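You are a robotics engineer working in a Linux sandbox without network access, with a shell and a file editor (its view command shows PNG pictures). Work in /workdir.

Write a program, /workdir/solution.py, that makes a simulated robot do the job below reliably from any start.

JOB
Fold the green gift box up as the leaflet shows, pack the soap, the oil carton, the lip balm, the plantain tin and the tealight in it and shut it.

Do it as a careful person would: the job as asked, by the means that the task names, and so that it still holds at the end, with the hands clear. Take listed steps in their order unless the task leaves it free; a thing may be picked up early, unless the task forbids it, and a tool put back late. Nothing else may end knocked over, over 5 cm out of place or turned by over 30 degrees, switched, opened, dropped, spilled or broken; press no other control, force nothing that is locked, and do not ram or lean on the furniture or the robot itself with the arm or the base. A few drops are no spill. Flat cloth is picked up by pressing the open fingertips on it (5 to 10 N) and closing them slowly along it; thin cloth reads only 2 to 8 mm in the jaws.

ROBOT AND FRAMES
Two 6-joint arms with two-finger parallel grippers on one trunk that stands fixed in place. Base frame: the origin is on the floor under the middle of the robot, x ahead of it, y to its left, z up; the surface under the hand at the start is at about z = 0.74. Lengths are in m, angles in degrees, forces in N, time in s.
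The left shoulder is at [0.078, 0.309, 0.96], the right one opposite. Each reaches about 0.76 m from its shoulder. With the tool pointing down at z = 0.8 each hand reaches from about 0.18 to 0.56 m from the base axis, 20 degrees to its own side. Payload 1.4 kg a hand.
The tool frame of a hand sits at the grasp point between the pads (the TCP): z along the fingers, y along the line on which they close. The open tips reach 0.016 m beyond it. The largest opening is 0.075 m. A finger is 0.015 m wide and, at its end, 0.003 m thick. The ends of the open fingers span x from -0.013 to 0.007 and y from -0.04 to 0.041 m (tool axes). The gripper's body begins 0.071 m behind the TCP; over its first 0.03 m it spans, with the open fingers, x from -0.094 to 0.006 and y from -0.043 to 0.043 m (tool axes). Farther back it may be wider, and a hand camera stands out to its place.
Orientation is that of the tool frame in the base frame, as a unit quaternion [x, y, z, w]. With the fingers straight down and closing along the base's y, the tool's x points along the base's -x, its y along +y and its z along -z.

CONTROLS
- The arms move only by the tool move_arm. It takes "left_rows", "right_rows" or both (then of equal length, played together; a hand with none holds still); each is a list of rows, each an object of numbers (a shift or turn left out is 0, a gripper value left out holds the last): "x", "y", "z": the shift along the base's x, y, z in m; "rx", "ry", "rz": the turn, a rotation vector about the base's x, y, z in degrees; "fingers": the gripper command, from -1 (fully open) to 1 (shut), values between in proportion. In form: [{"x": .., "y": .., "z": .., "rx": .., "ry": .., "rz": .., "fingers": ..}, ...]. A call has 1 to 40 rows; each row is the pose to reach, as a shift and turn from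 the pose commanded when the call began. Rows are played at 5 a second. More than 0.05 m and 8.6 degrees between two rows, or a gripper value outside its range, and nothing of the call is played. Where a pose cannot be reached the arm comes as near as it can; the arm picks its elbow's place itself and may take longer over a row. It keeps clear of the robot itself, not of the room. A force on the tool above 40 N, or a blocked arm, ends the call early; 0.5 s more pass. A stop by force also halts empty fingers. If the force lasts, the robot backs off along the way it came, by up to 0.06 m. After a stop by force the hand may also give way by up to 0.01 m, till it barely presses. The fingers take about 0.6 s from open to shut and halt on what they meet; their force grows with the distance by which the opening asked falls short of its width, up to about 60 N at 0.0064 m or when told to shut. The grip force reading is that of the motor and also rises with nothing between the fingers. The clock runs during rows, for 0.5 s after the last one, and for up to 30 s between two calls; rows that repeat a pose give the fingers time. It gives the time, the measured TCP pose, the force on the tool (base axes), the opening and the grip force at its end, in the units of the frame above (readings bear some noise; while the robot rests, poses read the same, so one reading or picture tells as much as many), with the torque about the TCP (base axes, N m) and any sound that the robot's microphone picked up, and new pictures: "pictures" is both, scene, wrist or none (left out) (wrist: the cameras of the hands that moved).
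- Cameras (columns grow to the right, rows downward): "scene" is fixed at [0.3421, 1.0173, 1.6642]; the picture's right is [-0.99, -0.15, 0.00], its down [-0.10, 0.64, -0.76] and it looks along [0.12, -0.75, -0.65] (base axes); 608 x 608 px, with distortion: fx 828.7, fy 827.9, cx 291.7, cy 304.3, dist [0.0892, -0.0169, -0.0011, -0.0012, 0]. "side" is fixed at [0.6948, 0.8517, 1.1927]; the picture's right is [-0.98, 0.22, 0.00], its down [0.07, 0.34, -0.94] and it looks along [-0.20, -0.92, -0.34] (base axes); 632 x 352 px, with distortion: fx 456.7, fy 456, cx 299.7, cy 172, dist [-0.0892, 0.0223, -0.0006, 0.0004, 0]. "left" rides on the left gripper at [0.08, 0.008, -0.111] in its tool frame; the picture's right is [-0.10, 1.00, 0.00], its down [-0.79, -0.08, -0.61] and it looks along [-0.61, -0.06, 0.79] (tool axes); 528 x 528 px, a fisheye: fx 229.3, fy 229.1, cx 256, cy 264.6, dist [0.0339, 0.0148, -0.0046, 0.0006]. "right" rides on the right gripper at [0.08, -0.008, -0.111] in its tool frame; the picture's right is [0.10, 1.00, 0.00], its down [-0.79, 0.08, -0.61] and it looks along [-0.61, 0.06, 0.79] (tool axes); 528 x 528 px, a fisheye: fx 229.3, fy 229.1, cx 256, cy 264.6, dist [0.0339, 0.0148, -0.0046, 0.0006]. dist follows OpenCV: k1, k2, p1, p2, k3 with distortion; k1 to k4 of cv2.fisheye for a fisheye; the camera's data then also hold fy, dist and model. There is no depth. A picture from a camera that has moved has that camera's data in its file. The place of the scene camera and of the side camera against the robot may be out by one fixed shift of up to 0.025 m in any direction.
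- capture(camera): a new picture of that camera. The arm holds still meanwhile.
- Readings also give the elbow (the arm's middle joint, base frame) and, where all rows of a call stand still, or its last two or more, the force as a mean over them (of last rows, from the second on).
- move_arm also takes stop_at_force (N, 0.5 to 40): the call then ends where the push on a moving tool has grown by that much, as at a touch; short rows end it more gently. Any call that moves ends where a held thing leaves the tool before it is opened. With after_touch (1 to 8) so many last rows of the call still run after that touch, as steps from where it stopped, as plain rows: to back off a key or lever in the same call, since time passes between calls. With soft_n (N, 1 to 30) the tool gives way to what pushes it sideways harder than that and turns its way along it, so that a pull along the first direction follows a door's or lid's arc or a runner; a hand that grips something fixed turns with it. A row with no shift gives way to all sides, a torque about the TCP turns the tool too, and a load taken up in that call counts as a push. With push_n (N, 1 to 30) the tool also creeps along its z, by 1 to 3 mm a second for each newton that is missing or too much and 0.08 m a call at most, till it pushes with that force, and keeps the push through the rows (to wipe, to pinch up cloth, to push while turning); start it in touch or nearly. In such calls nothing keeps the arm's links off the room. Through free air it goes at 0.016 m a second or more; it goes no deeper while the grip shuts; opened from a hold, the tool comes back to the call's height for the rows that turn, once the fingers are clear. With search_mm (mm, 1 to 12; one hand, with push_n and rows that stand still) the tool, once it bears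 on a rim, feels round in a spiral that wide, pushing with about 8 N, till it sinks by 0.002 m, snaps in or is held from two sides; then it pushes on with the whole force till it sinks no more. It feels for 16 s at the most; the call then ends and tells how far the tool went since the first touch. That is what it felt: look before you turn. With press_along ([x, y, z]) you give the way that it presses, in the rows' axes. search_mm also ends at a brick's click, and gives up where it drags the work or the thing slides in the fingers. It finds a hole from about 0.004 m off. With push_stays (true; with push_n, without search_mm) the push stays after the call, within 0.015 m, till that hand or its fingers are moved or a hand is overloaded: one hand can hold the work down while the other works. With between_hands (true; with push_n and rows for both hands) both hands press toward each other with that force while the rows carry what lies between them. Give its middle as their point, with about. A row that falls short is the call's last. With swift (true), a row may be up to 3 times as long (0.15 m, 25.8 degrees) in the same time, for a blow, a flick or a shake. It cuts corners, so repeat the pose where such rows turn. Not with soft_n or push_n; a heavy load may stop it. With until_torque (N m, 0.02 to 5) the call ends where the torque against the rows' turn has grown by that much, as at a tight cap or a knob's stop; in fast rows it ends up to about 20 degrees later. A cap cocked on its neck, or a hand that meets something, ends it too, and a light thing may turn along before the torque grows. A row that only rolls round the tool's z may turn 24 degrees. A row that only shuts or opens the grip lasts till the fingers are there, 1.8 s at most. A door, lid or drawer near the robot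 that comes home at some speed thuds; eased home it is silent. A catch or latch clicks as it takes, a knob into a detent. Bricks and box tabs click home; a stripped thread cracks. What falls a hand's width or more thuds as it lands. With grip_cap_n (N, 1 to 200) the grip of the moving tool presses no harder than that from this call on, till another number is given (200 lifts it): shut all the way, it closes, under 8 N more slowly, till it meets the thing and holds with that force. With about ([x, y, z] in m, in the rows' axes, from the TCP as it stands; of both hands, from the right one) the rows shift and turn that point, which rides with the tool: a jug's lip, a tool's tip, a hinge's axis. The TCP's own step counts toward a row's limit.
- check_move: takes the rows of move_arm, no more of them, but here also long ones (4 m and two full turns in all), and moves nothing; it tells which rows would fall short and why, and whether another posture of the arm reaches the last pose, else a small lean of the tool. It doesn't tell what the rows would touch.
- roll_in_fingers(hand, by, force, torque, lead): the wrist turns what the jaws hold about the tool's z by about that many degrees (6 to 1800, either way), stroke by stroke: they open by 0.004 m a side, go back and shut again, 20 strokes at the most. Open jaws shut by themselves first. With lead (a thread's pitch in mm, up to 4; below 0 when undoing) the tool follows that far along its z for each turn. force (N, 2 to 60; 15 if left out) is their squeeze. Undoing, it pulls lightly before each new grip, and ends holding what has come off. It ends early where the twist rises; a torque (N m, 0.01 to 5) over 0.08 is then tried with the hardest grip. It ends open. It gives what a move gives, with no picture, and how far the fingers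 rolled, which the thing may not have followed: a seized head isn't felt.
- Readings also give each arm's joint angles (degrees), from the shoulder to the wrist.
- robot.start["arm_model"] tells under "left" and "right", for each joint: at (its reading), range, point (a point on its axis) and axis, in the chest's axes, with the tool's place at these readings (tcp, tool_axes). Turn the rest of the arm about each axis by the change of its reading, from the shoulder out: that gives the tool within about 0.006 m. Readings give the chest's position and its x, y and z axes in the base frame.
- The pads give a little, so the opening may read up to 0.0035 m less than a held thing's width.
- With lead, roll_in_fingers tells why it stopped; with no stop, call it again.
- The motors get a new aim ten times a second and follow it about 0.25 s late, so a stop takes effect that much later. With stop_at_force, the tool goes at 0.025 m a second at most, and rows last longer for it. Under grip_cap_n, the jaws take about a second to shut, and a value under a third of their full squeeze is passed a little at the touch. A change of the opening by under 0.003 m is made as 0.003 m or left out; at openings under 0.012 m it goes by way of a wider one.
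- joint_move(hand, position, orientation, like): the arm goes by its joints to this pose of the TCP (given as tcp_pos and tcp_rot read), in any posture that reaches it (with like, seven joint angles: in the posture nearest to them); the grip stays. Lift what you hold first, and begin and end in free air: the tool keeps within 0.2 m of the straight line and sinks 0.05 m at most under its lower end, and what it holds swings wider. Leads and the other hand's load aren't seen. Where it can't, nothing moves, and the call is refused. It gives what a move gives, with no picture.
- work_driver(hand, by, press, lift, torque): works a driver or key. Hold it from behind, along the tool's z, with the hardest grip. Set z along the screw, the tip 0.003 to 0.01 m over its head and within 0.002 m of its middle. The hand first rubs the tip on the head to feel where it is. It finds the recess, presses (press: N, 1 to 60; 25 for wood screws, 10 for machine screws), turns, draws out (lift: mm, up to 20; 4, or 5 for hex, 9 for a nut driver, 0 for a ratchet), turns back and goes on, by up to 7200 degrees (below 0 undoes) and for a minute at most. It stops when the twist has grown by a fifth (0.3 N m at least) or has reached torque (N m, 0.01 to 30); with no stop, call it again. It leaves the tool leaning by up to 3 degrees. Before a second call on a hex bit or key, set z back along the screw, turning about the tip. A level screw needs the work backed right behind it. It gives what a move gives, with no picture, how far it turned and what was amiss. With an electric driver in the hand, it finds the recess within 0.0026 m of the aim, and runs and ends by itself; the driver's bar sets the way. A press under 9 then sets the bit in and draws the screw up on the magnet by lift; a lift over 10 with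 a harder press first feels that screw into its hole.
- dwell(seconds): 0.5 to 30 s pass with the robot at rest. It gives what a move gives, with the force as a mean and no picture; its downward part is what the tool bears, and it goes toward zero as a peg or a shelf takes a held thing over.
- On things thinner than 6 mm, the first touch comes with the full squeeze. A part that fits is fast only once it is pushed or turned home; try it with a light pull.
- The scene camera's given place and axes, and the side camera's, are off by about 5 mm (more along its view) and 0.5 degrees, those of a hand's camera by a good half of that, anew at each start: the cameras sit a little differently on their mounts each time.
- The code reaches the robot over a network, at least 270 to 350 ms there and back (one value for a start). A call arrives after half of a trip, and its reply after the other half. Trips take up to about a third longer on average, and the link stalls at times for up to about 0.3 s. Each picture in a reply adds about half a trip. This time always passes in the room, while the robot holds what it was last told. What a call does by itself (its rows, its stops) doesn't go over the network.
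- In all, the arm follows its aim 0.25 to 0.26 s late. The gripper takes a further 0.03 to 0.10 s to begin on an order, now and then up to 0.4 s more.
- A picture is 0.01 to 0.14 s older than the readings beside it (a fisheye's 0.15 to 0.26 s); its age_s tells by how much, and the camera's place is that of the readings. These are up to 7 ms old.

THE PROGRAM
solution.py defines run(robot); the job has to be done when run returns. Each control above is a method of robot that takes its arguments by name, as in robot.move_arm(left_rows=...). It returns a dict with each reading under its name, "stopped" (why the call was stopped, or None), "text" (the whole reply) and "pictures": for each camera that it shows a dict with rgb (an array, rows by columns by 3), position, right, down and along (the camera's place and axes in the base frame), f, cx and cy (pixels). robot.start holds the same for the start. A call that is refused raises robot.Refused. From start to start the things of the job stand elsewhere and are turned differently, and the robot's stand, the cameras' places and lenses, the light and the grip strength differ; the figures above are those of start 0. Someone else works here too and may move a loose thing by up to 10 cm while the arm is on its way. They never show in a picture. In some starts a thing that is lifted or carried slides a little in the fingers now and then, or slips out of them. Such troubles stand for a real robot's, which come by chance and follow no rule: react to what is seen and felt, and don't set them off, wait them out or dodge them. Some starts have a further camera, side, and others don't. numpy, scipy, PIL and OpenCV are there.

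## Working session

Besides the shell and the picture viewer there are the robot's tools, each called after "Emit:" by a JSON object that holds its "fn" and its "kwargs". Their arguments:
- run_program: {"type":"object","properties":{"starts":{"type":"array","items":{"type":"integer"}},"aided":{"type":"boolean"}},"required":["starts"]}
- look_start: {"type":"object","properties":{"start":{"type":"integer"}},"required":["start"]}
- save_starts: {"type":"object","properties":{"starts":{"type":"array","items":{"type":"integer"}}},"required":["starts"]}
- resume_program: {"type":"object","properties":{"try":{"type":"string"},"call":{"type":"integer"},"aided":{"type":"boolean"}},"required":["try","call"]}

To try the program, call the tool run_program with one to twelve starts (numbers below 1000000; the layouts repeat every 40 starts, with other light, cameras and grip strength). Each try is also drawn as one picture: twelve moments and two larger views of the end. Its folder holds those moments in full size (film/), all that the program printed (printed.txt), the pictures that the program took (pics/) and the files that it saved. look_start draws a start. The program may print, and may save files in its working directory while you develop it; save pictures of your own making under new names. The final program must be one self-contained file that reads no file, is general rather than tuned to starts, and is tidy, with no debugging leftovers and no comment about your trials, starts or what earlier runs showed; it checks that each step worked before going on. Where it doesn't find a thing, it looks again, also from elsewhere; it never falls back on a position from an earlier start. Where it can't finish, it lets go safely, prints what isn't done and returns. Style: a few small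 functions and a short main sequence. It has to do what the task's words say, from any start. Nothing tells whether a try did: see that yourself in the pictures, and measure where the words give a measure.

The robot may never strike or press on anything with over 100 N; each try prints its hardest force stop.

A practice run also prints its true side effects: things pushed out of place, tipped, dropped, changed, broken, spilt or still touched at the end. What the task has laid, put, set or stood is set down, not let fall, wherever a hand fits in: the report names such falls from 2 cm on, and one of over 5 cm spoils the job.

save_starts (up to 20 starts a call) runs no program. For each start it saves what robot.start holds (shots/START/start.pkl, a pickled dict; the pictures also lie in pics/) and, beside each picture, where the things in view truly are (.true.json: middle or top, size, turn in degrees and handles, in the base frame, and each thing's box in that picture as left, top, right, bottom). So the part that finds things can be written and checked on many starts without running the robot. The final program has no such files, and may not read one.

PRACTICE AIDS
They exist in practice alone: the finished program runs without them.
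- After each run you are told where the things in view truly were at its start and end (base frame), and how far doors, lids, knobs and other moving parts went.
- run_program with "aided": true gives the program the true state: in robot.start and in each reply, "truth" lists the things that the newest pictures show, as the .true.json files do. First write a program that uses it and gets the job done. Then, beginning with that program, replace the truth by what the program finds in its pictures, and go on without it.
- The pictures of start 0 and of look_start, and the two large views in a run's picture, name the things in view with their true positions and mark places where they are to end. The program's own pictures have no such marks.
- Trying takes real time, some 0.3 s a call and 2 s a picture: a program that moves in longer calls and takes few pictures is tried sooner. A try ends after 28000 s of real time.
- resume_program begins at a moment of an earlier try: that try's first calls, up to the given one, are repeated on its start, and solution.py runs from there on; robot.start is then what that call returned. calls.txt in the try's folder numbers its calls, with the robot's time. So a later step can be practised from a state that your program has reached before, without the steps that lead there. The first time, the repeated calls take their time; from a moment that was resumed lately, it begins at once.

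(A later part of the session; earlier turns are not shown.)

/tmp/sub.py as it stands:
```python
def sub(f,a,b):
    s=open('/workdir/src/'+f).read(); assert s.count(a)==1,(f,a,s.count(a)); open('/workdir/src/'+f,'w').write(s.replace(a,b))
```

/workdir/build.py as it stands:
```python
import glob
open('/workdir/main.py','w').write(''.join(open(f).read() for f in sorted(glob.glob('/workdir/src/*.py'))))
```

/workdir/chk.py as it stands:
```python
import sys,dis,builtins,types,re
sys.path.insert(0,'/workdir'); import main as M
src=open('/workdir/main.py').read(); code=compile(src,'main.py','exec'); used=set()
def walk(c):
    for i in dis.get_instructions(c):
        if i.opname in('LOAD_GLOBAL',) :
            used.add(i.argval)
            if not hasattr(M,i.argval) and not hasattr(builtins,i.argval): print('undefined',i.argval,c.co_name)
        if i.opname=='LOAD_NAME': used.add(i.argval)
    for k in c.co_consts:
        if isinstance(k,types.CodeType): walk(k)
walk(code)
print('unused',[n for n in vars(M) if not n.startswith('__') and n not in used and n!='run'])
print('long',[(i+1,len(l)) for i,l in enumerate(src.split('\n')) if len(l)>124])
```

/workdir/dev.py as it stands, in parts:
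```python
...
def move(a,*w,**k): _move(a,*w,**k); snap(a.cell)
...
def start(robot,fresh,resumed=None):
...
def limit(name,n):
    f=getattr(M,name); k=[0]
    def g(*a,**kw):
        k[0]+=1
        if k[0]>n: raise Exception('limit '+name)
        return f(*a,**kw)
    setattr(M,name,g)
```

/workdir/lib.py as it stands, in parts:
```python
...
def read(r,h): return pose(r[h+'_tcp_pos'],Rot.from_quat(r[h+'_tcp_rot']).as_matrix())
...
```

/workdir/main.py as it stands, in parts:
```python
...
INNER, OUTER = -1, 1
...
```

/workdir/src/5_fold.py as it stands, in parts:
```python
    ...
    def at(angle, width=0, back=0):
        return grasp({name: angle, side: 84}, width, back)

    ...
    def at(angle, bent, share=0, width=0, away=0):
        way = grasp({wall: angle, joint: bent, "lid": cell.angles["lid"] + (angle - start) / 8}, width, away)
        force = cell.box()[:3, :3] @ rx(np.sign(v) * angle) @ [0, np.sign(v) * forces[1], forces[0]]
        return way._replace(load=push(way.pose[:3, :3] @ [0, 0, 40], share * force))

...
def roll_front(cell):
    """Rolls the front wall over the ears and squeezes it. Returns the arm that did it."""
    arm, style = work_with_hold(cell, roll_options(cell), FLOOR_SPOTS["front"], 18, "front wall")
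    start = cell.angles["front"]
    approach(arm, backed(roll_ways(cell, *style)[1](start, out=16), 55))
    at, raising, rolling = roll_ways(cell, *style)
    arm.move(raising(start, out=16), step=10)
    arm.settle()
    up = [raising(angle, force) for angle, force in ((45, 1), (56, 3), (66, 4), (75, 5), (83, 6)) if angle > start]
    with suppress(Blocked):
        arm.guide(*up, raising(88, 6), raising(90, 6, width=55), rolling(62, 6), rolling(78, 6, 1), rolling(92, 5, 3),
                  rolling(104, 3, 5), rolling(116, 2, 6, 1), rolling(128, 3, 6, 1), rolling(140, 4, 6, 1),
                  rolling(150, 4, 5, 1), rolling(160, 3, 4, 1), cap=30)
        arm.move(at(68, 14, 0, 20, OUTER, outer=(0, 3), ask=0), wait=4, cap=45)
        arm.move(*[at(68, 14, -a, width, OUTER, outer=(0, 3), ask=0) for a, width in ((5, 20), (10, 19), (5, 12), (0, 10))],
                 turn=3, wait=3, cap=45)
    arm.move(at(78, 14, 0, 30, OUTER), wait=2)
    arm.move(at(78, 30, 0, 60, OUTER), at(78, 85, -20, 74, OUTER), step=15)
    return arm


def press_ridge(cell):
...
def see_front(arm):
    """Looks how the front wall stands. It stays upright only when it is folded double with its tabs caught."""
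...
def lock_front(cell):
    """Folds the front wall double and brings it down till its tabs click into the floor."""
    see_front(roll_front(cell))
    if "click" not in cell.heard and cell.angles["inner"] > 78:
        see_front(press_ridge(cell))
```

```bash
cd /workdir && for f in runs/08[79]_*/log.txt runs/09[128]_*/log.txt; do awk '/^m.*move<lock_front/{k++} /approach<lock_front/{k=0} /heard: click/{print ($4=="move<lock_front")? "lock" k : $4}' $f; done | sort | uniq -c
cat > /tmp/e6.py <<'EOF'
exec(open('/tmp/sub.py').read())
sub('5_fold.py','''                 turn=3, wait=3, cap=45)
''','''                 turn=3, wait=3, cap=45)
        for cap in (14, 9, 5):  # the tabs can drop into their slots only under a light squeeze
            if "click" not in cell.heard:
                arm.move(*[at(68, 14, -a, width, OUTER, outer=(0, 3), ask=0) for a, width in ((6, 11), (0, 10))],
                         turn=3, wait=6, cap=cap)
''')
EOF
python3 /tmp/e6.py && python3 build.py && cat > solution.py <<'EOF'
import sys; sys.path.insert(0,'/workdir')
import dev, main as M, numpy as np
def go(c):
    dev.limit('roll_front',2)
    c.angles.update(front=90,top=85,inner=95); M.see_front(c.arms[M.LEFT])
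    M.lock_front(c)
def run(robot): dev.start(robot,M.run,go)
EOF
```

```text
     46 lock4
      1 lock5
```

Emit:
{"fn": "resume_program", "kwargs": {"try": "098_start49", "call": 395, "aided": true}}

```text
start 49: the program ran to its end; ended at 953 s after 47 calls; force stops 0; side effects: none; picture: runs/105_start49/film.png
truly, at the start (base frame, m): green gift box middle [0.495, 0.099, 0.741], turned 179.0 degrees; soap middle [0.488, 0.404, 0.75], turned -78.0 degrees; green gift box inside top [0.495, 0.097, 0.743], turned 179.0 degrees; oil carton middle [0.49, -0.421, 0.751], turned -178.0 degrees; lip balm middle [0.514, -0.318, 0.751], turned -112.0 degrees; plantain tin middle [0.484, 0.324, 0.749], turned 115.0 degrees; tealight middle [0.589, 0.324, 0.748], turned -91.0 degrees; lid middle [0.28, 0.76, 0.974], turned -140.0 degrees; lavender oil bottle middle [0.28, 0.76, 0.94], turned -140.0 degrees; lid middle [0.28, 0.83, 0.974], turned 180.0 degrees; eucalyptus oil bottle middle [0.28, 0.83, 0.94], turned 180.0 degrees; green gift box right front ear middle [0.371, 0.194, 0.741], turned to -0.0 degrees (shut 90.0, open 0.0); green gift box lid flap middle [0.49, -0.16, 0.741], turned to 0.0 degrees (shut 90.0, open 0.0); green gift box inner wall middle [0.498, 0.246, 0.741], turned to -0.0 degrees (shut 90.0, open 0.0); green gift box right lid wing middle [0.376, -0.079, 0.741], turned to 0.0 degrees (shut 90.0, open 0.0); green gift box wall top middle [0.497, 0.218, 0.741], turned to -0.0 degrees (shut 90.0, open 0.0)
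truly, at the end (base frame, m): green gift box middle [0.406, 0.019, 0.742], turned 175.0 degrees; soap middle [0.488, 0.404, 0.75], turned -78.0 degrees; green gift box inside top [0.405, 0.017, 0.743], turned 175.0 degrees; oil carton middle [0.49, -0.421, 0.751], turned -178.0 degrees; lip balm middle [0.502, -0.332, 0.751], turned -89.0 degrees; plantain tin middle [0.484, 0.324, 0.749], turned 115.0 degrees; tealight middle [0.589, 0.324, 0.748], turned -91.0 degrees; lid middle [0.28, 0.76, 0.974], turned -140.0 degrees; lavender oil bottle middle [0.28, 0.76, 0.94], turned -140.0 degrees; green gift box lid flap middle [0.385, -0.239, 0.742], turned to 0.1 degrees (shut 90.0, open 0.0); green gift box right lid wing middle [0.277, -0.151, 0.742], turned to 0.0 degrees (shut 90.0, open 0.0); lid middle [0.28, 0.83, 0.974], turned 180.0 degrees; eucalyptus oil bottle middle [0.28, 0.83, 0.94], turned 180.0 degrees; green gift box lid middle [0.392, -0.158, 0.742], turned to -0.0 degrees (shut 90.0, open 0.0); green gift box right front ear middle [0.338, 0.088, 0.767], turned to 89.8 degrees (shut 90.0, open 0.0); green gift box left lid wing middle [0.506, -0.17, 0.742], turned to 0.1 degrees (shut 90.0, open 0.0)
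truly, parts that move: green gift box right front ear turns from 90 (shut) to 0 (open) degrees: -0 at the start, -0 to 91.3 on the way, 89.8 at the end; green gift box lid flap turns from 90 (shut) to 0 (open) degrees: 0 at the start, 0 to 0.1 on the way, 0.1 at the end; green gift box inner wall turns from 90 (shut) to 0 (open) degrees: -0 at the start, -0 to 110.7 on the way, 98.9 at the end; green gift box right lid wing turns from 90 (shut) to 0 (open) degrees: 0 at the start, 0 to 0 on the way, 0 at the end; green gift box wall top turns from 90 (shut) to 0 (open) degrees: -0 at the start, -0 to 80.2 on the way, 80.1 at the end; green gift box back wall turns from 90 (shut) to 0 (open) degrees: 0.2 at the start, -0 to 0.2 on the way, -0 at the end; green gift box right back ear turns from 90 (shut) to 0 (open) degrees: 82.2 at the start, 80.4 to 82.2 on the way, 80.9 at the end; green gift box front wall turns from 90 (shut) to 0 (open) degrees: 89.7 at the start, 85.6 to 90.5 on the way, 89.5 at the end
```

```bash
cd /workdir; grep -vE 'travel|park|guide|settle|pin|^P|^L|rise' runs/105_start49/log.txt | cut -c1-150 | head -40
```

```text
match 0.07999999999999952 851.5 [0.3985, 0.0611, 0.852] [0.3698, -0.0165, 0.7664]
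resumed /workdir/runs/098_start49/cell.pkl 395
m 416 t900 move<roll_front l (15 61 64) e(5 0 3) w74 g0  
m 429 t919 move<roll_front l (18 62 16) e(1 -4 -2) w9 g40  top=69 inner=111 
m 430 t922 move<roll_front l (18 65 15) e(2 -2 -1) w9 g40  box(407 20 -4) top=72 inner=108 
m 431 t925 move<roll_front l (18 65 15) e(2 -2 -1) w9 g16  box(407 20 -5) top=76 inner=104 
m 432 t929 move<roll_front l (18 65 14) e(2 -2 -0) w9 g8  top=80 inner=101 
m 433 t932 move<roll_front l (18 65 14) e(2 -2 0) w9 g4  heard: click, click
m 434 t934 move<roll_front l (17 64 10) e(3 -1 4) w30 g0  
m 435 t936 move<roll_front l (20 48 95) e(-1 -5 3) w72 g0  
S 442 t952 lock_front box(406 19 -5) top=80 nbe=81 inner=99 front=90 fbe=81 ns=89 nfe=90 fs=89
wall 109
```

```bash
cd /workdir && cat src/1_base.py src/4_plan.py; ls src; python3 chk.py
```

```text
"""Folds the green gift box, packs five things in it and shuts it.

Lengths are in mm, angles in degrees, forces in N. The box's frame has its origin under the middle
of its floor, u along the front wall and v toward it. A panel's angle is 0 where it lies flat.
"""
import math
import re
from collections import namedtuple
from contextlib import suppress
from functools import lru_cache, partial
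from itertools import product

import cv2
import numpy as np
from scipy.ndimage import map_coordinates
from scipy.spatial.transform import Rotation

TABLE = 740.0


class Failed(Exception):
    """A step could not be done."""


class Blocked(Failed):
    """A move ended early."""


# ---------------------------------------------------------------- geometry

def sin(a):
    return math.sin(math.radians(a))


def cos(a):
    return math.cos(math.radians(a))


def atan(y, x):
    return math.degrees(math.atan2(y, x))


def rx(a):
    c, s = cos(a), sin(a)
    return np.array([[1, 0, 0], [0, c, -s], [0, s, c]])


def ry(a):
    c, s = cos(a), sin(a)
    return np.array([[c, 0, s], [0, 1, 0], [-s, 0, c]])


def rz(a):
    c, s = cos(a), sin(a)
    return np.array([[c, -s, 0], [s, c, 0], [0, 0, 1]])


def pose(position, turn=np.eye(3)):
    T = np.eye(4)
    T[:3, :3], T[:3, 3] = turn, position
    return T


def nudge(six):
    """The pose of a shift and a rotation vector."""
    return pose(six[:3], Rotation.from_rotvec(six[3:], degrees=True).as_matrix())


def between(A, B):
    """The shift and the rotation vector that lead from pose A to pose B."""
    turn = Rotation.from_matrix(B[:3, :3] @ A[:3, :3].T)
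    return np.r_[B[:3, 3] - A[:3, 3], turn.as_rotvec(degrees=True)]


def line(A, B, step, turn, least=1):
    """Evenly spaced poses after A up to B."""
    d = between(A, B)
    n = int(max(np.linalg.norm(d[:3]) / step, np.linalg.norm(d[3:]) / turn, least - 1)) + 1
    parts = [nudge(d * k / n) for k in range(1, n + 1)]
    return [pose(A[:3, 3] + P[:3, 3], P[:3, :3] @ A[:3, :3]) for P in parts]


def carry(T, points):
    return np.asarray(points) @ T[:3, :3].T + T[:3, 3]


def on_table(x, y, yaw):
    return pose([x, y, TABLE], rz(yaw))


# ---------------------------------------------------------------- the arms' geometry

LEFT, RIGHT = -1, 1
NAME = {LEFT: "left", RIGHT: "right"}
DOWN = np.diag([-1.0, 1, -1])
LOWEST = np.array([-148, -88, 2, -88, 2, -118.0])
HIGHEST = np.array([173, 118, 175, 88, 178, 118.0])
WRIST_TO_TCP = np.array([44, 0, 166.3])
TIP = np.array([-2, 0, 16.0])


def shoulder(hand):
    return np.array([60, -300 * hand, 960.0])


def links(hand, q):
    """The frames of an arm's links; the last is the tool's."""
    base = rz(hand * q[0])
    upper = pose(shoulder(hand) + base @ [20, 0, 0], base @ ry(q[1]))
    lower = upper @ pose([0, 0, 264], ry(q[2] - 90))
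    pitch = lower @ pose([245, 0, 60], ry(q[3] - 90))
    wrist = pitch @ pose([0, 0, -74], rx(hand * (90 - q[4])))
    tool = wrist @ pose([0, 0, 0], rz(-hand * q[5]) @ DOWN) @ pose(WRIST_TO_TCP)
    return pose(shoulder(hand), base), upper, lower, pitch, wrist, tool


def tool_at(hand, q):
    return links(hand, q)[-1]


def joints_for(hand, T):
    """The joint angles for a tool pose, and how far they are from the arm's limits."""
    w = carry(T, -WRIST_TO_TCP) - shoulder(hand)
    heading = atan(w[1], w[0])
    M = rz(-heading) @ T[:3, :3] @ DOWN
    pitch, swing = atan(M[0, 2], M[2, 2]), atan(-M[1, 2], np.hypot(M[0, 2], M[2, 2]))
    r, z = np.hypot(w[0], w[1]) - 20 + 74 * sin(pitch), w[2] + 74 * cos(pitch)
    a, b, span = 264, np.hypot(245, 60), np.hypot(r, z)
    fold = math.degrees(math.acos(max(-1, min((span ** 2 - a * a - b * b) / (2 * a * b), 1))))
    lift, elbow = atan(r, z) - atan(b * sin(fold), a + b * cos(fold)), fold + atan(60, 245)
    q = np.array([hand * heading, lift, elbow, pitch + 180 - lift - elbow, 90 - hand * swing,
                  -hand * atan(M[1, 0], M[1, 1])])
    return q, min((q - LOWEST).min(), (HIGHEST - q).min(), a + b - span)


def base_shift(hand, error):
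    """The shift of an arm that goes with errors in its joints, as it reads true amid its work space."""
    middle = pose([390, -260 * hand, 820], DOWN)
    return pose((middle - tool_at(hand, joints_for(hand, middle)[0] + error))[:3, 3])


def torques(hand, q, load):
    """The joint torques that put a force and a moment on the tool."""
    F = links(hand, q)
    axes = hand * F[0][:3, 2], F[1][:3, 1], F[2][:3, 1], F[3][:3, 1], -hand * F[4][:3, 0], -hand * F[4][:3, 2]
    levers = F[5][:3, 3] - np.array([F[k][:3, 3] for k in (0, 1, 2, 3, 4, 4)])
    return np.c_[np.cross(axes, levers), axes] @ load


# ---------------------------------------------------------------- the blank

CARD = 2.8
Panel = namedtuple("Panel", "parent hinge out outline")


def lay_out():
    """The flat blank: each panel's parent, a point on its crease, its way from there, its outline."""
    def across(parent, v, out, half):
        return Panel(parent, (0, v), out, np.array(half + [(-a, b) for a, b in half[::-1]]))

    panels = {
        "floor": across(None, 0, 90, [(101.5, 66.5), (101.5, -66.5)]),
        "front": across("floor", 66.5, 90, [(100.3, 115.5), (100.3, 66.5)]),
        "top": across("front", 115.5, 90, [(97.5, 122.4), (97.5, 115.5)]),
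        "inner": across("top", 122.4, 90, [(37, 169.5), (38, 172.5), (71, 172.5), (72, 169.5),
                                           (94.6, 169.5), (97.5, 122.4)]),
        "back": across("floor", -66.5, -90, [(100.3, -66.5), (100.3, -115.7)]),
        "lid": across("back", -115.7, -90, [(97, -115.7), (97, -238.6)]),
        "flap": across("lid", -238.6, -90, [(90.5, -238.6), (79.8, -276)]),
    }
    for g, end in ((-1, "near"), (1, "far")):
        for name, parent, hinge, out, outline in (
            ("side", "floor", (101.5, 0), 90 - 90 * g,
             [(101.5, 63.2), (149.1, 63.2), (149.1, -63.2), (101.5, -63.2)]),
            ("front ear", end + " side", (101.5, 63.2), 90,
             [(103, 123.3), (137.7, 123.3), (147.3, 103), (147.4, 63.2), (103, 63.2)]),
            ("back ear", end + " side", (101.5, -63.2), -90,
             [(103, -63.2), (147.4, -63.2), (147.3, -97), (138, -117.1), (103, -117.1)]),
            ("wing", "lid", (97, -190), 90 - 90 * g,
             [(97, -119.8), (110.6, -125.8), (120.8, -136.4), (130.4, -151.7), (136.9, -167),
              (136.9, -213), (97, -229)]),
        ):
            panels[f"{end} {name}"] = Panel(parent, (g * hinge[0], hinge[1]), out,
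                                            np.array(outline)[::g] * [g, 1])
    return panels


PANELS = lay_out()
INDEX = {name: k for k, name in enumerate(PANELS)}


@lru_cache(1000)
def bend(name, angle):
    panel = PANELS[name]
    turn, hinge = rz(panel.out) @ ry(-angle) @ rz(-panel.out), np.array([*panel.hinge, CARD / 2])
    return pose(hinge - turn @ hinge, turn)


def panel_poses(angles):
    """Where the panels are in the box's frame, as moves from their places in the flat blank."""
    poses = [np.eye(4)]
    for name, panel in list(PANELS.items())[1:]:
        poses.append(poses[INDEX[panel.parent]] @ bend(name, angles.get(name, 0)))
    return np.array(poses)


def with_children(names):
    found = set(names)
    for name, panel in PANELS.items():
        if panel.parent in found:
            found.add(name)
    return sorted(INDEX[name] for name in found)


def sides_of(outline):
    """The start, the run and the outward normal of each side of a clockwise outline."""
    runs = np.roll(outline, -1, 0) - outline
    return zip(outline, runs, runs[:, ::-1] * [-1, 1] / np.linalg.norm(runs, axis=1)[:, None])


def edge_points(step=4):
    rows = [(*(start + run * (i + 0.5) / n), 0, *normal, 0, k)
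            for k, panel in enumerate(PANELS.values()) for start, run, normal in sides_of(panel.outline)
            for n in [int(np.linalg.norm(run) / step)] if n > 1 for i in range(n)]
    rows = np.array(rows)
    return rows[:, :3], rows[:, 3:6], rows[:, 6].astype(int)


def bounds(outline):
    """The planes round a panel as rows (normal, distance); its two faces come first."""
    hull = cv2.convexHull(np.float32(outline), clockwise=True)[:, 0]
    rim = [(*normal, 0, normal @ start) for start, _, normal in sides_of(hull)]
    return np.array([(0, 0, 1, CARD), (0, 0, -1, 0), *rim])


EDGE, EDGE_NORMAL, EDGE_PANEL = edge_points()
BOUNDS = [bounds(panel.outline) for panel in PANELS.values()]


def place(poses, panels, points):
    """Points of the flat blank, each carried by the pose of its panel."""
    return np.einsum("nij,nj->ni", poses[panels, :3, :3], points) + poses[panels, :3, 3]


# ---------------------------------------------------------------- choosing postures

# The arm as balls: link, middle, radius.
BALLS = [(1, (0, 0, 130), 45), (2, (30, 0, 40), 50), (2, (110, 0, 60), 40), (2, (180, 0, 60), 40),
         (3, (0, 0, 0), 65), (3, (0, 0, -37), 65), (4, (0, 0, 0), 65), (5, (-44, 0, -110), 35),
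         (5, (-70, 25, -70), 25), (5, (-70, -25, -70), 25), (5, (-15, 25, -70), 25), (5, (-15, -25, -70), 25),
         (5, (30, 0, -120), 15), (5, (80, 0, -115), 25)]
FINGER_BALLS = (-3, 8, 6), (-12, -18, 12), (-12, -45, 16), (-60, -45, 16)
TRUNK = 145
INNER, OUTER = -1, 1

# A way to do a step: the hand, the poses it passes, a penalty, and the values that define it.
Option = namedtuple("Option", "hand ways cost style")


def hand_points(width):
    """The corners of the fingers' bases, of the gripper and its camera, and last the two fingertips."""
    return np.array([(x, g * (width / 2 + 26), -55) for g in (1, -1) for x in (6, -88)]
                    + [(x, y, -71) for x in (-94, 6) for y in (-43, 43)]
                    + [(100, 0, -100), (0, width / 2, 16), (0, -width / 2, 16)])


def gap(A, B):
    return (np.linalg.norm(A[:, None, :3] - B[:, :3], axis=2) - A[:, 3:] - B[:, 3]).min()


def room(hand, ways):
    """The least margin of the ways to the joints' ends, the table and the trunk, and the balls they sweep."""
    margin, swept = np.inf, []
    for way in ways:
        q, reserve = joints_for(hand, way.pose)
        if reserve < 0:
            return reserve, None
        frames = links(hand, q)
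        fingers = [(5, (x, g * (way.width / 2 + r), z), r) for g in (1, -1) for x, z, r in FINGER_BALLS]
        balls = np.array([(*carry(frames[k], p), r) for k, p, r in BALLS + fingers])
        high = balls[4:][balls[4:, 2] > TABLE + 90]
        margin = min(margin, 2 * reserve, (high[:, 0] - high[:, 3]).min(initial=np.inf) - TRUNK,
                     carry(way.pose, hand_points(way.width)[:-2])[:, 2].min() - TABLE - 5)
        swept.append(balls)
    return margin, np.vstack(swept)


def obstacles(cell, without=()):
    """The raised panels' edges and the things on the table, as balls."""
    edges = cell.edges([name for name in without if name in PANELS])[::2]
    balls = [(*p, -13) for p in edges[edges[:, 2] > TABLE + 8]]
    balls += [(*p, -4) for thing in cell.things if thing.name not in without for p in thing.rim()]
    return np.array(balls + [(0, 0, 0, 0)])


def ranked(options, in_the_way=None):
    """The options that can be done, best first, each with its score and the balls it sweeps."""
    found = []
    for option in options:
        margin, balls = room(option.hand, option.ways)
        if margin > 0 and in_the_way is not None:
            margin = min(margin, gap(balls, in_the_way))
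        if margin > 0:
            found.append((min(margin, 28) - option.cost, option, balls))
    return sorted(found, key=lambda entry: -entry[0])


def pointing(point, R, force=0):
    """The way with the shut fingertips on a point, pressing down."""
    return Way(pose(point - R @ TIP, R), 0, push(R @ TIP, [0, 0, -force]))


def holds(cell, hand, spots):
    """Options for pinning the blank down with the shut fingers."""
    for spot, tilt, turn, roll in product(spots, (0, 15, 30, 42), (-35, 0, 35), (-60, 0, 60)):
        point = carry(cell.box(), [*spot, CARD])
        x, y, _ = point - shoulder(hand)
        R = rz(atan(y, x) + turn) @ ry(-tilt) @ rz(roll) @ DOWN
        cost = 0.05 * abs(tilt - 15) + 0.02 * (abs(roll) + abs(turn)) + 0.2 * max(0, 300 - np.hypot(x, y))
        if point[0] > cell.table_edge + 20:
            yield Option(hand, [pointing(point, R)], cost, (spot, R))


def best_pair(cell, options, spots):
    """The best option for the work together with a hold for the other hand, and their score."""
    best, in_the_way, found = (-np.inf, None, None), obstacles(cell), {}
    for score, work, balls in ranked(options):
        if score <= best[0]:
            break
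        if work.hand not in found:
            found[work.hand] = ranked(holds(cell, -work.hand, spots), in_the_way)
        for hold_score, hold, hold_balls in found[work.hand]:
            if min(score - hold.cost, hold_score - work.cost) > best[0]:
                apart = gap(balls, hold_balls) - 22
                total = min(score - hold.cost, hold_score - work.cost, apart - work.cost - hold.cost)
                if apart > 0 and total > best[0]:
                    best = total, work, hold
    return best


def in_plane(box, spot, out, flip, sway):
    """Ways of a hand that closes in the upright plane through a spot, with x along the heading out.

    Each puts one fingertip at (x, z) with the tool leaning inward; inner and outer are the
    forces (outward, downward) that the two fingertips put on the work.
    """
    plane = box @ pose([*spot, 0], rz(out))

    def at(x, z, lean, width, tip=INNER, inner=(0, 0), outer=(0, 0), ask=None):
        R = plane[:3, :3] @ ry(-lean) @ rx(sway) @ rz(90 * flip) @ DOWN
        levers = {g: R @ (TIP - [0, flip * g * width / 2, 0]) for g in (INNER, 0, OUTER)}
        load = sum(push(levers[g], plane[:3, :3] @ [f[0], 0, -f[1]]) for g, f in ((INNER, inner), (OUTER, outer)))
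        return Way(pose(carry(plane, [x, 0, z]) - levers[tip], R), width if ask is None else ask, load)

    return at


def on_panel(box, name, point, along, flip):
    """Ways with the fingertips on both faces of a panel at a point, pointing along a heading in it."""
    def at(angles, width, back=0):
        R = rz(along) @ np.array([[0, 0, 1], [-flip, 0, 0], [0, -flip, 0]])
        grasp = pose([*point, CARD / 2] - R @ (TIP + [0, 0, back]), R)
        return Way(box @ panel_poses(angles)[INDEX[name]] @ grasp, width)

    return at


def stances(sways=range(-40, 41, 10)):
    return [(hand, flip, sway) for hand, flip, sway in product(NAME, (1, -1), sways) if sway * flip > -25]


1_base.py
2_vision.py
3_arms.py
4_plan.py
5_fold.py
6_pack.py
7_main.py
unused []
long [(698, 126), (774, 125), (1369, 128), (1621, 126), (1662, 126)]
```

```bash
cd /workdir && cat src/6_pack.py; sed -n 104,150p src/3_arms.py; awk 'length>120{print FILENAME":"FNR": "length}' src/*.py | wc -l; awk 'length>124{print FILENAME":"FNR": "$0}' src/*.py; grep -n '#' src/2_vision.py | cut -c1-150
```

```text
# ---------------------------------------------------------------- packing

GRIP = 15


def things_to_pack():
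    """Each with its colour, its length, width and height, and its place in the box."""
    return [Thing("soap", "yellow", (70, 44, 21), (49, 16)),
            Thing("oil carton", "purple", (84, 23, 22), (42, -32)),
            Thing("lip balm", "pink", (74, 23, 22), (-46, -32)),
            Thing("plantain tin", "blue", (40, 40, 19), (-15, 16)),
            Thing("tealight", "yellow", (38, 38, 17), (-65, 16))]


def notice(thing, views, floor=0):
    """Updates a thing's place from the best of some pictures, if one shows it. Near hand cameras count most."""
    seen = [(fit - picture.fisheye * (np.linalg.norm(camera[:2, 3] - spot[:2]) / 1200 - 0.2), fit, spot)
            for picture, camera in views for fit, spot in thing.sightings(picture, camera, floor)]
    seen = [entry for entry in seen if min(entry[:2]) > 0.6]
    if seen:
        thing.spot = max(seen, key=lambda entry: entry[0])[2]
    return bool(seen)


def has_moved(thing, views, floor=0):
    """Like notice, for pictures from afar: a small change is put down to them, and the place is kept."""
    before = thing.spot
    if notice(thing, views, floor) and np.linalg.norm((thing.spot - before)[:2]) < 18:
        thing.spot = before
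    return thing.spot is not before


def search(cell, things):
    """Looks for things, from more places if need be."""
    for x, y in ((280, 450), (380, 300), (420, 480), (360, 20)):
        cell.park()
        views = []
        for hand, arm in cell.arms.items():
            arm.travel(Way(pose([x, -y * hand, 960], rz(-30 * hand) @ DOWN), OPEN))
            views += cell.look(arm)
            arm.park()
        things = [thing for thing in things if not notice(thing, views)]
        if not things:
            return
    raise Failed(f"the {things[0].name} is nowhere to be seen")


def grip_at(spot, sway):
    """Ways that have the pads round a thing at a spot, some height above it."""
    at = in_plane(on_table(*spot), (0, 0), 90, -1, sway)
    return lambda height, width: Way(at(0, 11 + height, 0, width, 0).pose @ pose([0, 0, 8]), width)


def best_grip(cell, thing, goal):
    """The hand, the turn of the grip and the tool's sway that suit both a thing's place and its goal, or None."""
    turns = range(0, 360, 20) if thing.round else (0, 180)
    options = [Option(hand, [grip_at(spot, sway)(height, thing.width + room_) for height in (0, 70)
                             for spot, room_ in ((thing.spot + [0, 0, turn], 20), (goal, 8))],
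                      0.3 * abs(sway) + 0.03 * abs((thing.spot[2] + turn - goal[2] + 180) % 360 - 180), (turn, sway))
               for hand, turn, sway in product(NAME, turns, range(-30, 31, 10))]
    found = ranked(options, obstacles(cell, [thing.name])) + ranked(options)
    return next((option for _, option, _ in found[:80]
                 if not any(way.pose[0, 3] < 320 and cell.arms[option.hand].meets_body(way) for way in option.ways[::2])), None)


def holding(arm, thing):
    return abs(arm.width() - thing.width + 1) < 5


def floor_at(cell, spot):
    """How far above the table a thing lies at a spot."""
    u, v, _ = carry(np.linalg.inv(cell.box()), [*spot[:2], TABLE])
    return CARD if abs(u) < 100 and abs(v) < 66 else 0


def take(cell, thing, goal):
    """Picks a thing up. Returns the arm and the tool's sway."""
    for _ in range(6):
        option, planned, floor = best_grip(cell, thing, goal), thing.spot, floor_at(cell, thing.spot)
        if not option:
            raise Failed(f"the {thing.name} is out of reach")
        arm, (turn, sway), wide = cell.arms[option.hand], option.style, thing.width + (12 if floor else 20)
        cell.arms[-arm.hand].park()
        arm.travel(grip_at(planned + [0, 0, turn], sway)(70, OPEN))
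        if not notice(thing, cell.look(arm)[1:], floor):
            search(cell, [thing])
            continue
        turned = 0 if thing.round else (thing.spot[2] - planned[2] + 90) % 180 - 90
        if np.linalg.norm((thing.spot - planned)[:2]) > 20 or abs(turned) > 15:
            continue
        at = grip_at([*thing.spot[:2], planned[2] + turn + turned], sway)
        arm.move(at(55, wide), at(floor + 26, wide), step=12)
        arm.settle()
        arm.move(at(floor, wide), step=8)
        arm.settle()
        arm.move(at(floor, thing.width), at(floor, 0), wait=2, cap=GRIP)
        arm.move(at(floor + 30, 0), step=10, cap=GRIP)
        if holding(arm, thing):
            return arm, sway
        arm.move(at(floor, 0), at(floor, wide), at(60, wide), step=10, cap=GRIP)
    raise Failed(f"the {thing.name} cannot be picked up")


def slip(arm, thing, view):
    """How far a held thing is off the middle of the pads, less what the hand's picture leaves in doubt."""
    middle = carry(arm.where(), [0, 0, 8])
    fit, spot = max(thing.sightings(*view, middle[2] - TABLE - 11), key=lambda seen: seen[0], default=(0, middle))
    off = spot[:2] - middle[:2]
    size = np.linalg.norm(off)
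    return np.r_[off * (1 - 12 * (1 - fit) / size), 0] if fit > 0.5 and 12 * (1 - fit) < size < 35 else np.zeros(3)


def bring(cell, thing, goal):
    """Carries a thing to the spot that goal gives, sets it down and looks where it is."""
    arm, sway = take(cell, thing, goal())
    off = np.zeros(3)
    for _ in range(3):
        with suppress(Blocked):
            arm.travel(grip_at(goal(), sway)(70, 0), cap=GRIP)
            off = slip(arm, thing, cell.look(arm)[1])
            break
        arm.way = arm.way._replace(width=0)
    at, wide, floor = grip_at(goal() - off, sway), thing.width + 9, floor_at(cell, goal())
    if holding(arm, thing):
        for height in (floor + 28, floor + 5):
            arm.move(at(height, 0), step=8, cap=GRIP)
            arm.settle(cap=GRIP)
        arm.move(at(floor - 2, 0), wait=1, cap=GRIP)
        arm.move(at(floor - 1, wide), at(floor + 26, wide), at(70, wide), step=10, cap=GRIP)
    arm.move(at(70, OPEN))
    if not notice(thing, cell.look(arm)[1:], floor):
        search(cell, [thing])


def distance(A, B):
    return np.linalg.norm(A[:, None, :2] - B[:, :2], axis=2).min()


def recheck(cell):
    """Finds anew the things that the scene camera shows to have moved."""
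    cell.park()
    views = cell.look()
    moved = [thing for thing in cell.things if has_moved(thing, views)]
    if moved:
        search(cell, moved)


def clear_way(cell, stations):
    """Sets aside the things that the blank would meet on its way through some spots."""
    def in_the_way(thing, spot, margin):
        return distance(thing.rim(spot), swept) < margin - 25 or distance(thing.rim(spot), stays) < margin

    recheck(cell)
    route, outline = [cell.spot, *stations], carry(np.linalg.inv(cell.box()), cell.edges())
    swept = np.vstack([carry(on_table(*spot), outline) for a, b in zip(route, route[1:]) for spot in np.linspace(a, b, 6)])
    stays = np.vstack([carry(on_table(*spot), outline) for spot in stations])
    ys = [thing.spot[1] for thing in cell.things]
    grid = np.mgrid[max(cell.table_edge + 60, 280):550:15, min(ys) - 60:max(ys) + 30:15].reshape(2, -1).T
    for thing in sorted(cell.things, key=lambda thing: -abs(thing.spot[1])):
        for _ in range(3):
            if not in_the_way(thing, thing.spot, 28):
                break
            others = np.vstack([other.rim() for other in cell.things if other is not thing])
            spots = (np.array([x, y, yaw]) for x, y in sorted(grid, key=lambda p: np.hypot(*(p - thing.spot[:2])))
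                     for yaw in (thing.spot[2], 0))
            free = next((spot for spot in spots if not in_the_way(thing, spot, 42)
                         and distance(thing.rim(spot), others) > 28 and best_grip(cell, thing, spot)), None)
            if free is None:
                break
            try:
                bring(cell, thing, lambda: free)
            except Blocked:
                cell.back_off()


def is_packed(cell, thing):
    """Whether a thing lies in the box, clear of where the wings and the flap come down."""
    u, v, _ = carry(np.linalg.inv(cell.box()), thing.rim()).T
    return abs(u).max() < 92 and -66 < v.min() and v.max() < 50


@until(is_packed, 5, "the {.name} is not in the box")
def pack(cell, thing):
    bring(cell, thing, lambda: np.array([*carry(cell.box(), [*thing.slot, 0])[:2], cell.spot[2]]))

    def play(self, aims, cap=200):
        """Sends aims as rows. After a stop because card slid out of the fingers they go on, each time further ahead."""
        again = 2
        while aims:
            starts = [self.sent] + [T for T, _ in aims]
            aims = [(T, width) for start, (end, width) in zip(starts, aims) for T in line(start, end, 48, 8.3)]
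            rows = [self.row(*aim) for aim in aims[:40]]
            reply = self.cell.call("move_arm", **{self.name + "_rows": rows}, grip_cap_n=cap, pictures="none")
            self.sent, done = aims[len(rows) - 1][0], len(rows)
            short = [float(m) for m in re.findall(r"short by ([\d.]+) m", reply["text"])]
            self.adrift |= bool(short)
            if reply["stopped"] or max(short, default=0) > 0.025:
                row = re.search(r"row (\d+)", reply["stopped"] or "")
                self.after_stop()
                if "held thing" not in (reply["stopped"] or ""):
                    self.way, self.lead = Way(self.where(), self.width()), np.zeros(6)
                    raise Blocked(reply["stopped"] or "out of reach")
                done, again = max(0, min(int(row.group(1)) if row else done, done) - again), again - 1
                aims[done:done + 1] = [(T, width) for end, width in aims[done:done + 1]
                                       for T in line(self.sent, end, 48, 8, 4)]
            aims = aims[done:]

    def after_stop(self):
        """A stop leaves both arms aiming where they stand, so one that was pressing presses anew."""
        other = self.cell.arms[-self.hand]
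        pressing = other.sent
        for arm in (self, other):
            arm.sent, arm.adrift = arm.reading(), True
        if other.way.load.any():
            other.play([(T, other.way.width) for T in line(other.sent, pressing, 15, 4)])

    def realign(self):
        """In free air after a stop, tells the robot the aim outright."""
        if self.adrift:
            try:
                self.cell.call("joint_move", hand=self.name, position=(self.sent[:3, 3] / 1000).tolist(),
                               orientation=Rotation.from_matrix(self.sent[:3, :3]).as_quat().tolist())
                self.adrift = False
            except self.cell.robot.Refused:
                pass

    def travel(self, way, cap=200):
        """Goes up, over everything on the table, and down to a way. At long reach the tool leans outward on its way."""
        def over(T, leans=12):
            points = carry(T, hand_points(max(way.width, self.way.width)))
            apart = np.linalg.norm(points[:, None, :2] - edges[:, :2], axis=2)
            clear = np.maximum((edges[:, 2] - np.maximum(apart - 70, 0)).max(1), TABLE + 50) + 25
16
src/3_arms.py:192:         self.gains = {camera: white_balance(Picture(robot.start["pictures"][camera])) for camera in ("scene", *NAME.values())}
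src/3_arms.py:268:             x = max((fit(np.r_[self.errors, np.zeros(6), spot], angles, np.r_[:6, 24:27], still, np.c_[[12, 12, 8, 5, 3, 2]])
src/6_pack.py:63:                  if not any(way.pose[0, 3] < 320 and cell.arms[option.hand].meets_body(way) for way in option.ways[::2])), None)
src/7_main.py:130:     for lid, flap in [(AJAR, flap) for flap in np.linspace(FLAP_REST, 116, 7)] + [(67, 115), (71, 113), (75, 111), (79, 108)]:
src/7_main.py:171:     left.move(*[at(63, z, 0, 26, OUTER, (0, force), (0, force)) for z, force in ((70, 0), (60, 2), (54, 4), (52, 7))], step=8)
1:# ---------------------------------------------------------------- pictures
```

```bash
cd /workdir && awk 'length>120{print FILENAME":"FNR": "$0}' src/*.py; grep -n "settle([0-9t]" src/*.py; cat src/2_vision.py | head -60 | cut -c1-130
```

```text
src/3_arms.py:192:         self.gains = {camera: white_balance(Picture(robot.start["pictures"][camera])) for camera in ("scene", *NAME.values())}
src/3_arms.py:268:             x = max((fit(np.r_[self.errors, np.zeros(6), spot], angles, np.r_[:6, 24:27], still, np.c_[[12, 12, 8, 5, 3, 2]])
src/3_arms.py:273:             fits = [fit(x, {**angles, **guess}, np.r_[:6, own, 18:len(x)], list(INDEX.values()), ((3, 5), (2, 3), (2, 2)))
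src/5_fold.py:106:     arm.move(*[at(anchor + out, z, 0, width) for out, z in ((9, height + 20), (9, height + 10), (9, 13), (0, 11))], step=12)
src/5_fold.py:126:         path += [(a, width) for width in np.linspace(path[-1][1], (inset * sin(most) + CARD / 2) / sin(most - a), 7)[1:]]
src/5_fold.py:278:             [at(start + k * (most - start), bent + k * (opened - bent), 0.3 + 0.7 * k) for k in np.linspace(0, 1, 9)[1:]],
src/5_fold.py:334:         arm.move(*[at(68, 14, -a, width, OUTER, outer=(0, 3), ask=0) for a, width in ((5, 20), (10, 19), (5, 12), (0, 10))],
src/5_fold.py:351:     found = ranked(Option(hand, ways(flip, sway), abs(sway), (flip, sway)) for hand, flip, sway in stances((-10, 0, 10)))
src/5_fold.py:376: @until(lambda cell: "click" in cell.heard and cell.angles["inner"] > 78, 7, "the front wall is not locked", [FRONT_LOOSE])
src/6_pack.py:63:                  if not any(way.pose[0, 3] < 320 and cell.arms[option.hand].meets_body(way) for way in option.ways[::2])), None)
src/6_pack.py:155:     swept = np.vstack([carry(on_table(*spot), outline) for a, b in zip(route, route[1:]) for spot in np.linspace(a, b, 6)])
src/7_main.py:14:         return carry(panel_poses({"back": back, "lid": lid})[INDEX["lid"]], [0, PANELS["lid"].hinge[1] - out, -away])[1:]
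src/7_main.py:130:     for lid, flap in [(AJAR, flap) for flap in np.linspace(FLAP_REST, 116, 7)] + [(67, 115), (71, 113), (75, 111), (79, 108)]:
src/7_main.py:143:     cell.look(cell.arms[LEFT], [angles for angles in LID_OPEN + LID_TUCKED if angles["back"] >= 45 and angles["lid"] >= 35])
src/7_main.py:171:     left.move(*[at(63, z, 0, 26, OUTER, (0, force), (0, force)) for z, force in ((70, 0), (60, 2), (54, 4), (52, 7))], step=8)
src/7_main.py:257:          "locking the front wall": fold_front, "folding the lid": fold_lid, "packing": pack_things, "shutting": shut_lid}
# ---------------------------------------------------------------- pictures

class Picture:
    """A camera's picture with its lens. Points and rays are in the camera's frame."""

    def __init__(self, data, gains=1):
        u, _, vt = np.linalg.svd(np.c_[data["right"], data["down"], data["along"]])
        self.pose = pose(1000 * np.array(data["position"]), u @ vt)
        self.focal, self.centre = np.array([data["f"], data["fy"]]), np.array([data["cx"], data["cy"]])
        self.dist, self.fisheye = np.array(data["dist"]), data["model"] == "fisheye"
        self.rgb = cv2.GaussianBlur(np.float32(data["rgb"] * gains), (0, 0), 0.7)
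        red, green, blue = self.rgb.transpose(2, 0, 1)
        self.value = self.rgb.max(2)
        self.green = (green - red) / (green + red + 20)
        self.card = np.float32((self.green > 0.06) & (green > blue)) - ((self.green < -0.05) & (self.value > 45))

    def bent(self, r):
        """How far from the picture's middle the lens puts what an ideal one puts at r."""
        terms = self.dist[:4] if self.fisheye else self.dist[:2]
        return r * (1 + sum(k * r ** (2 * n + 2) for n, k in enumerate(terms)))

    def project(self, P):
        side = np.hypot(P[..., 0], P[..., 1]) + 1e-9
        r = self.bent(np.arctan2(side, P[..., 2]) if self.fisheye else side / P[..., 2])
        return self.centre + self.focal * P[..., :2] * (r / side)[..., None]

    def rays(self, pixels):
        flat = (pixels - self.centre) / self.focal
        seen = r = np.linalg.norm(flat, axis=-1, keepdims=True) + 1e-9
        for _ in range(12):
            r = r * seen / self.bent(r)
        off = r if self.fisheye else np.arctan(r)
        return np.concatenate([flat / seen * np.sin(off), np.cos(off)], -1)

    def pixels(self, stride):
        rows, columns = self.value.shape
        return np.mgrid[:columns:stride, :rows:stride].reshape(2, -1).T


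def sample(layer, pixels):
    return map_coordinates(layer, [pixels[..., 1], pixels[..., 0]], order=1)


def hues(rgb):
    """Colours as log(red / green) and log(green / blue), less those of the table's wood."""
    return -np.diff(np.log(rgb + 8), axis=-1) - [0.22, 0.35]


def white_balance(picture):
    """The gains of red, green and blue that give the table its usual colour."""
    table = carry(np.linalg.inv(picture.pose), np.mgrid[370:680:8, -450:450:8, TABLE:TABLE + 1].reshape(3, -1).T)
    pixels = picture.project(table[table[:, 2] > 0.4 * np.linalg.norm(table, axis=1)])
    colours = np.array([sample(layer, pixels) for layer in picture.rgb.transpose(2, 0, 1)]).T
    hue = hues(colours[colours.max(1) >= 0.5 * np.percentile(colours.max(1), 90)])
    red, blue = np.median(hue[hue.sum(1) >= np.percentile(hue.sum(1), 40)], axis=0)
    return np.exp([-red, 0, blue])


def slopes(function, x, scale):
    """A function's value and its derivatives; those with no scale are left out."""
```

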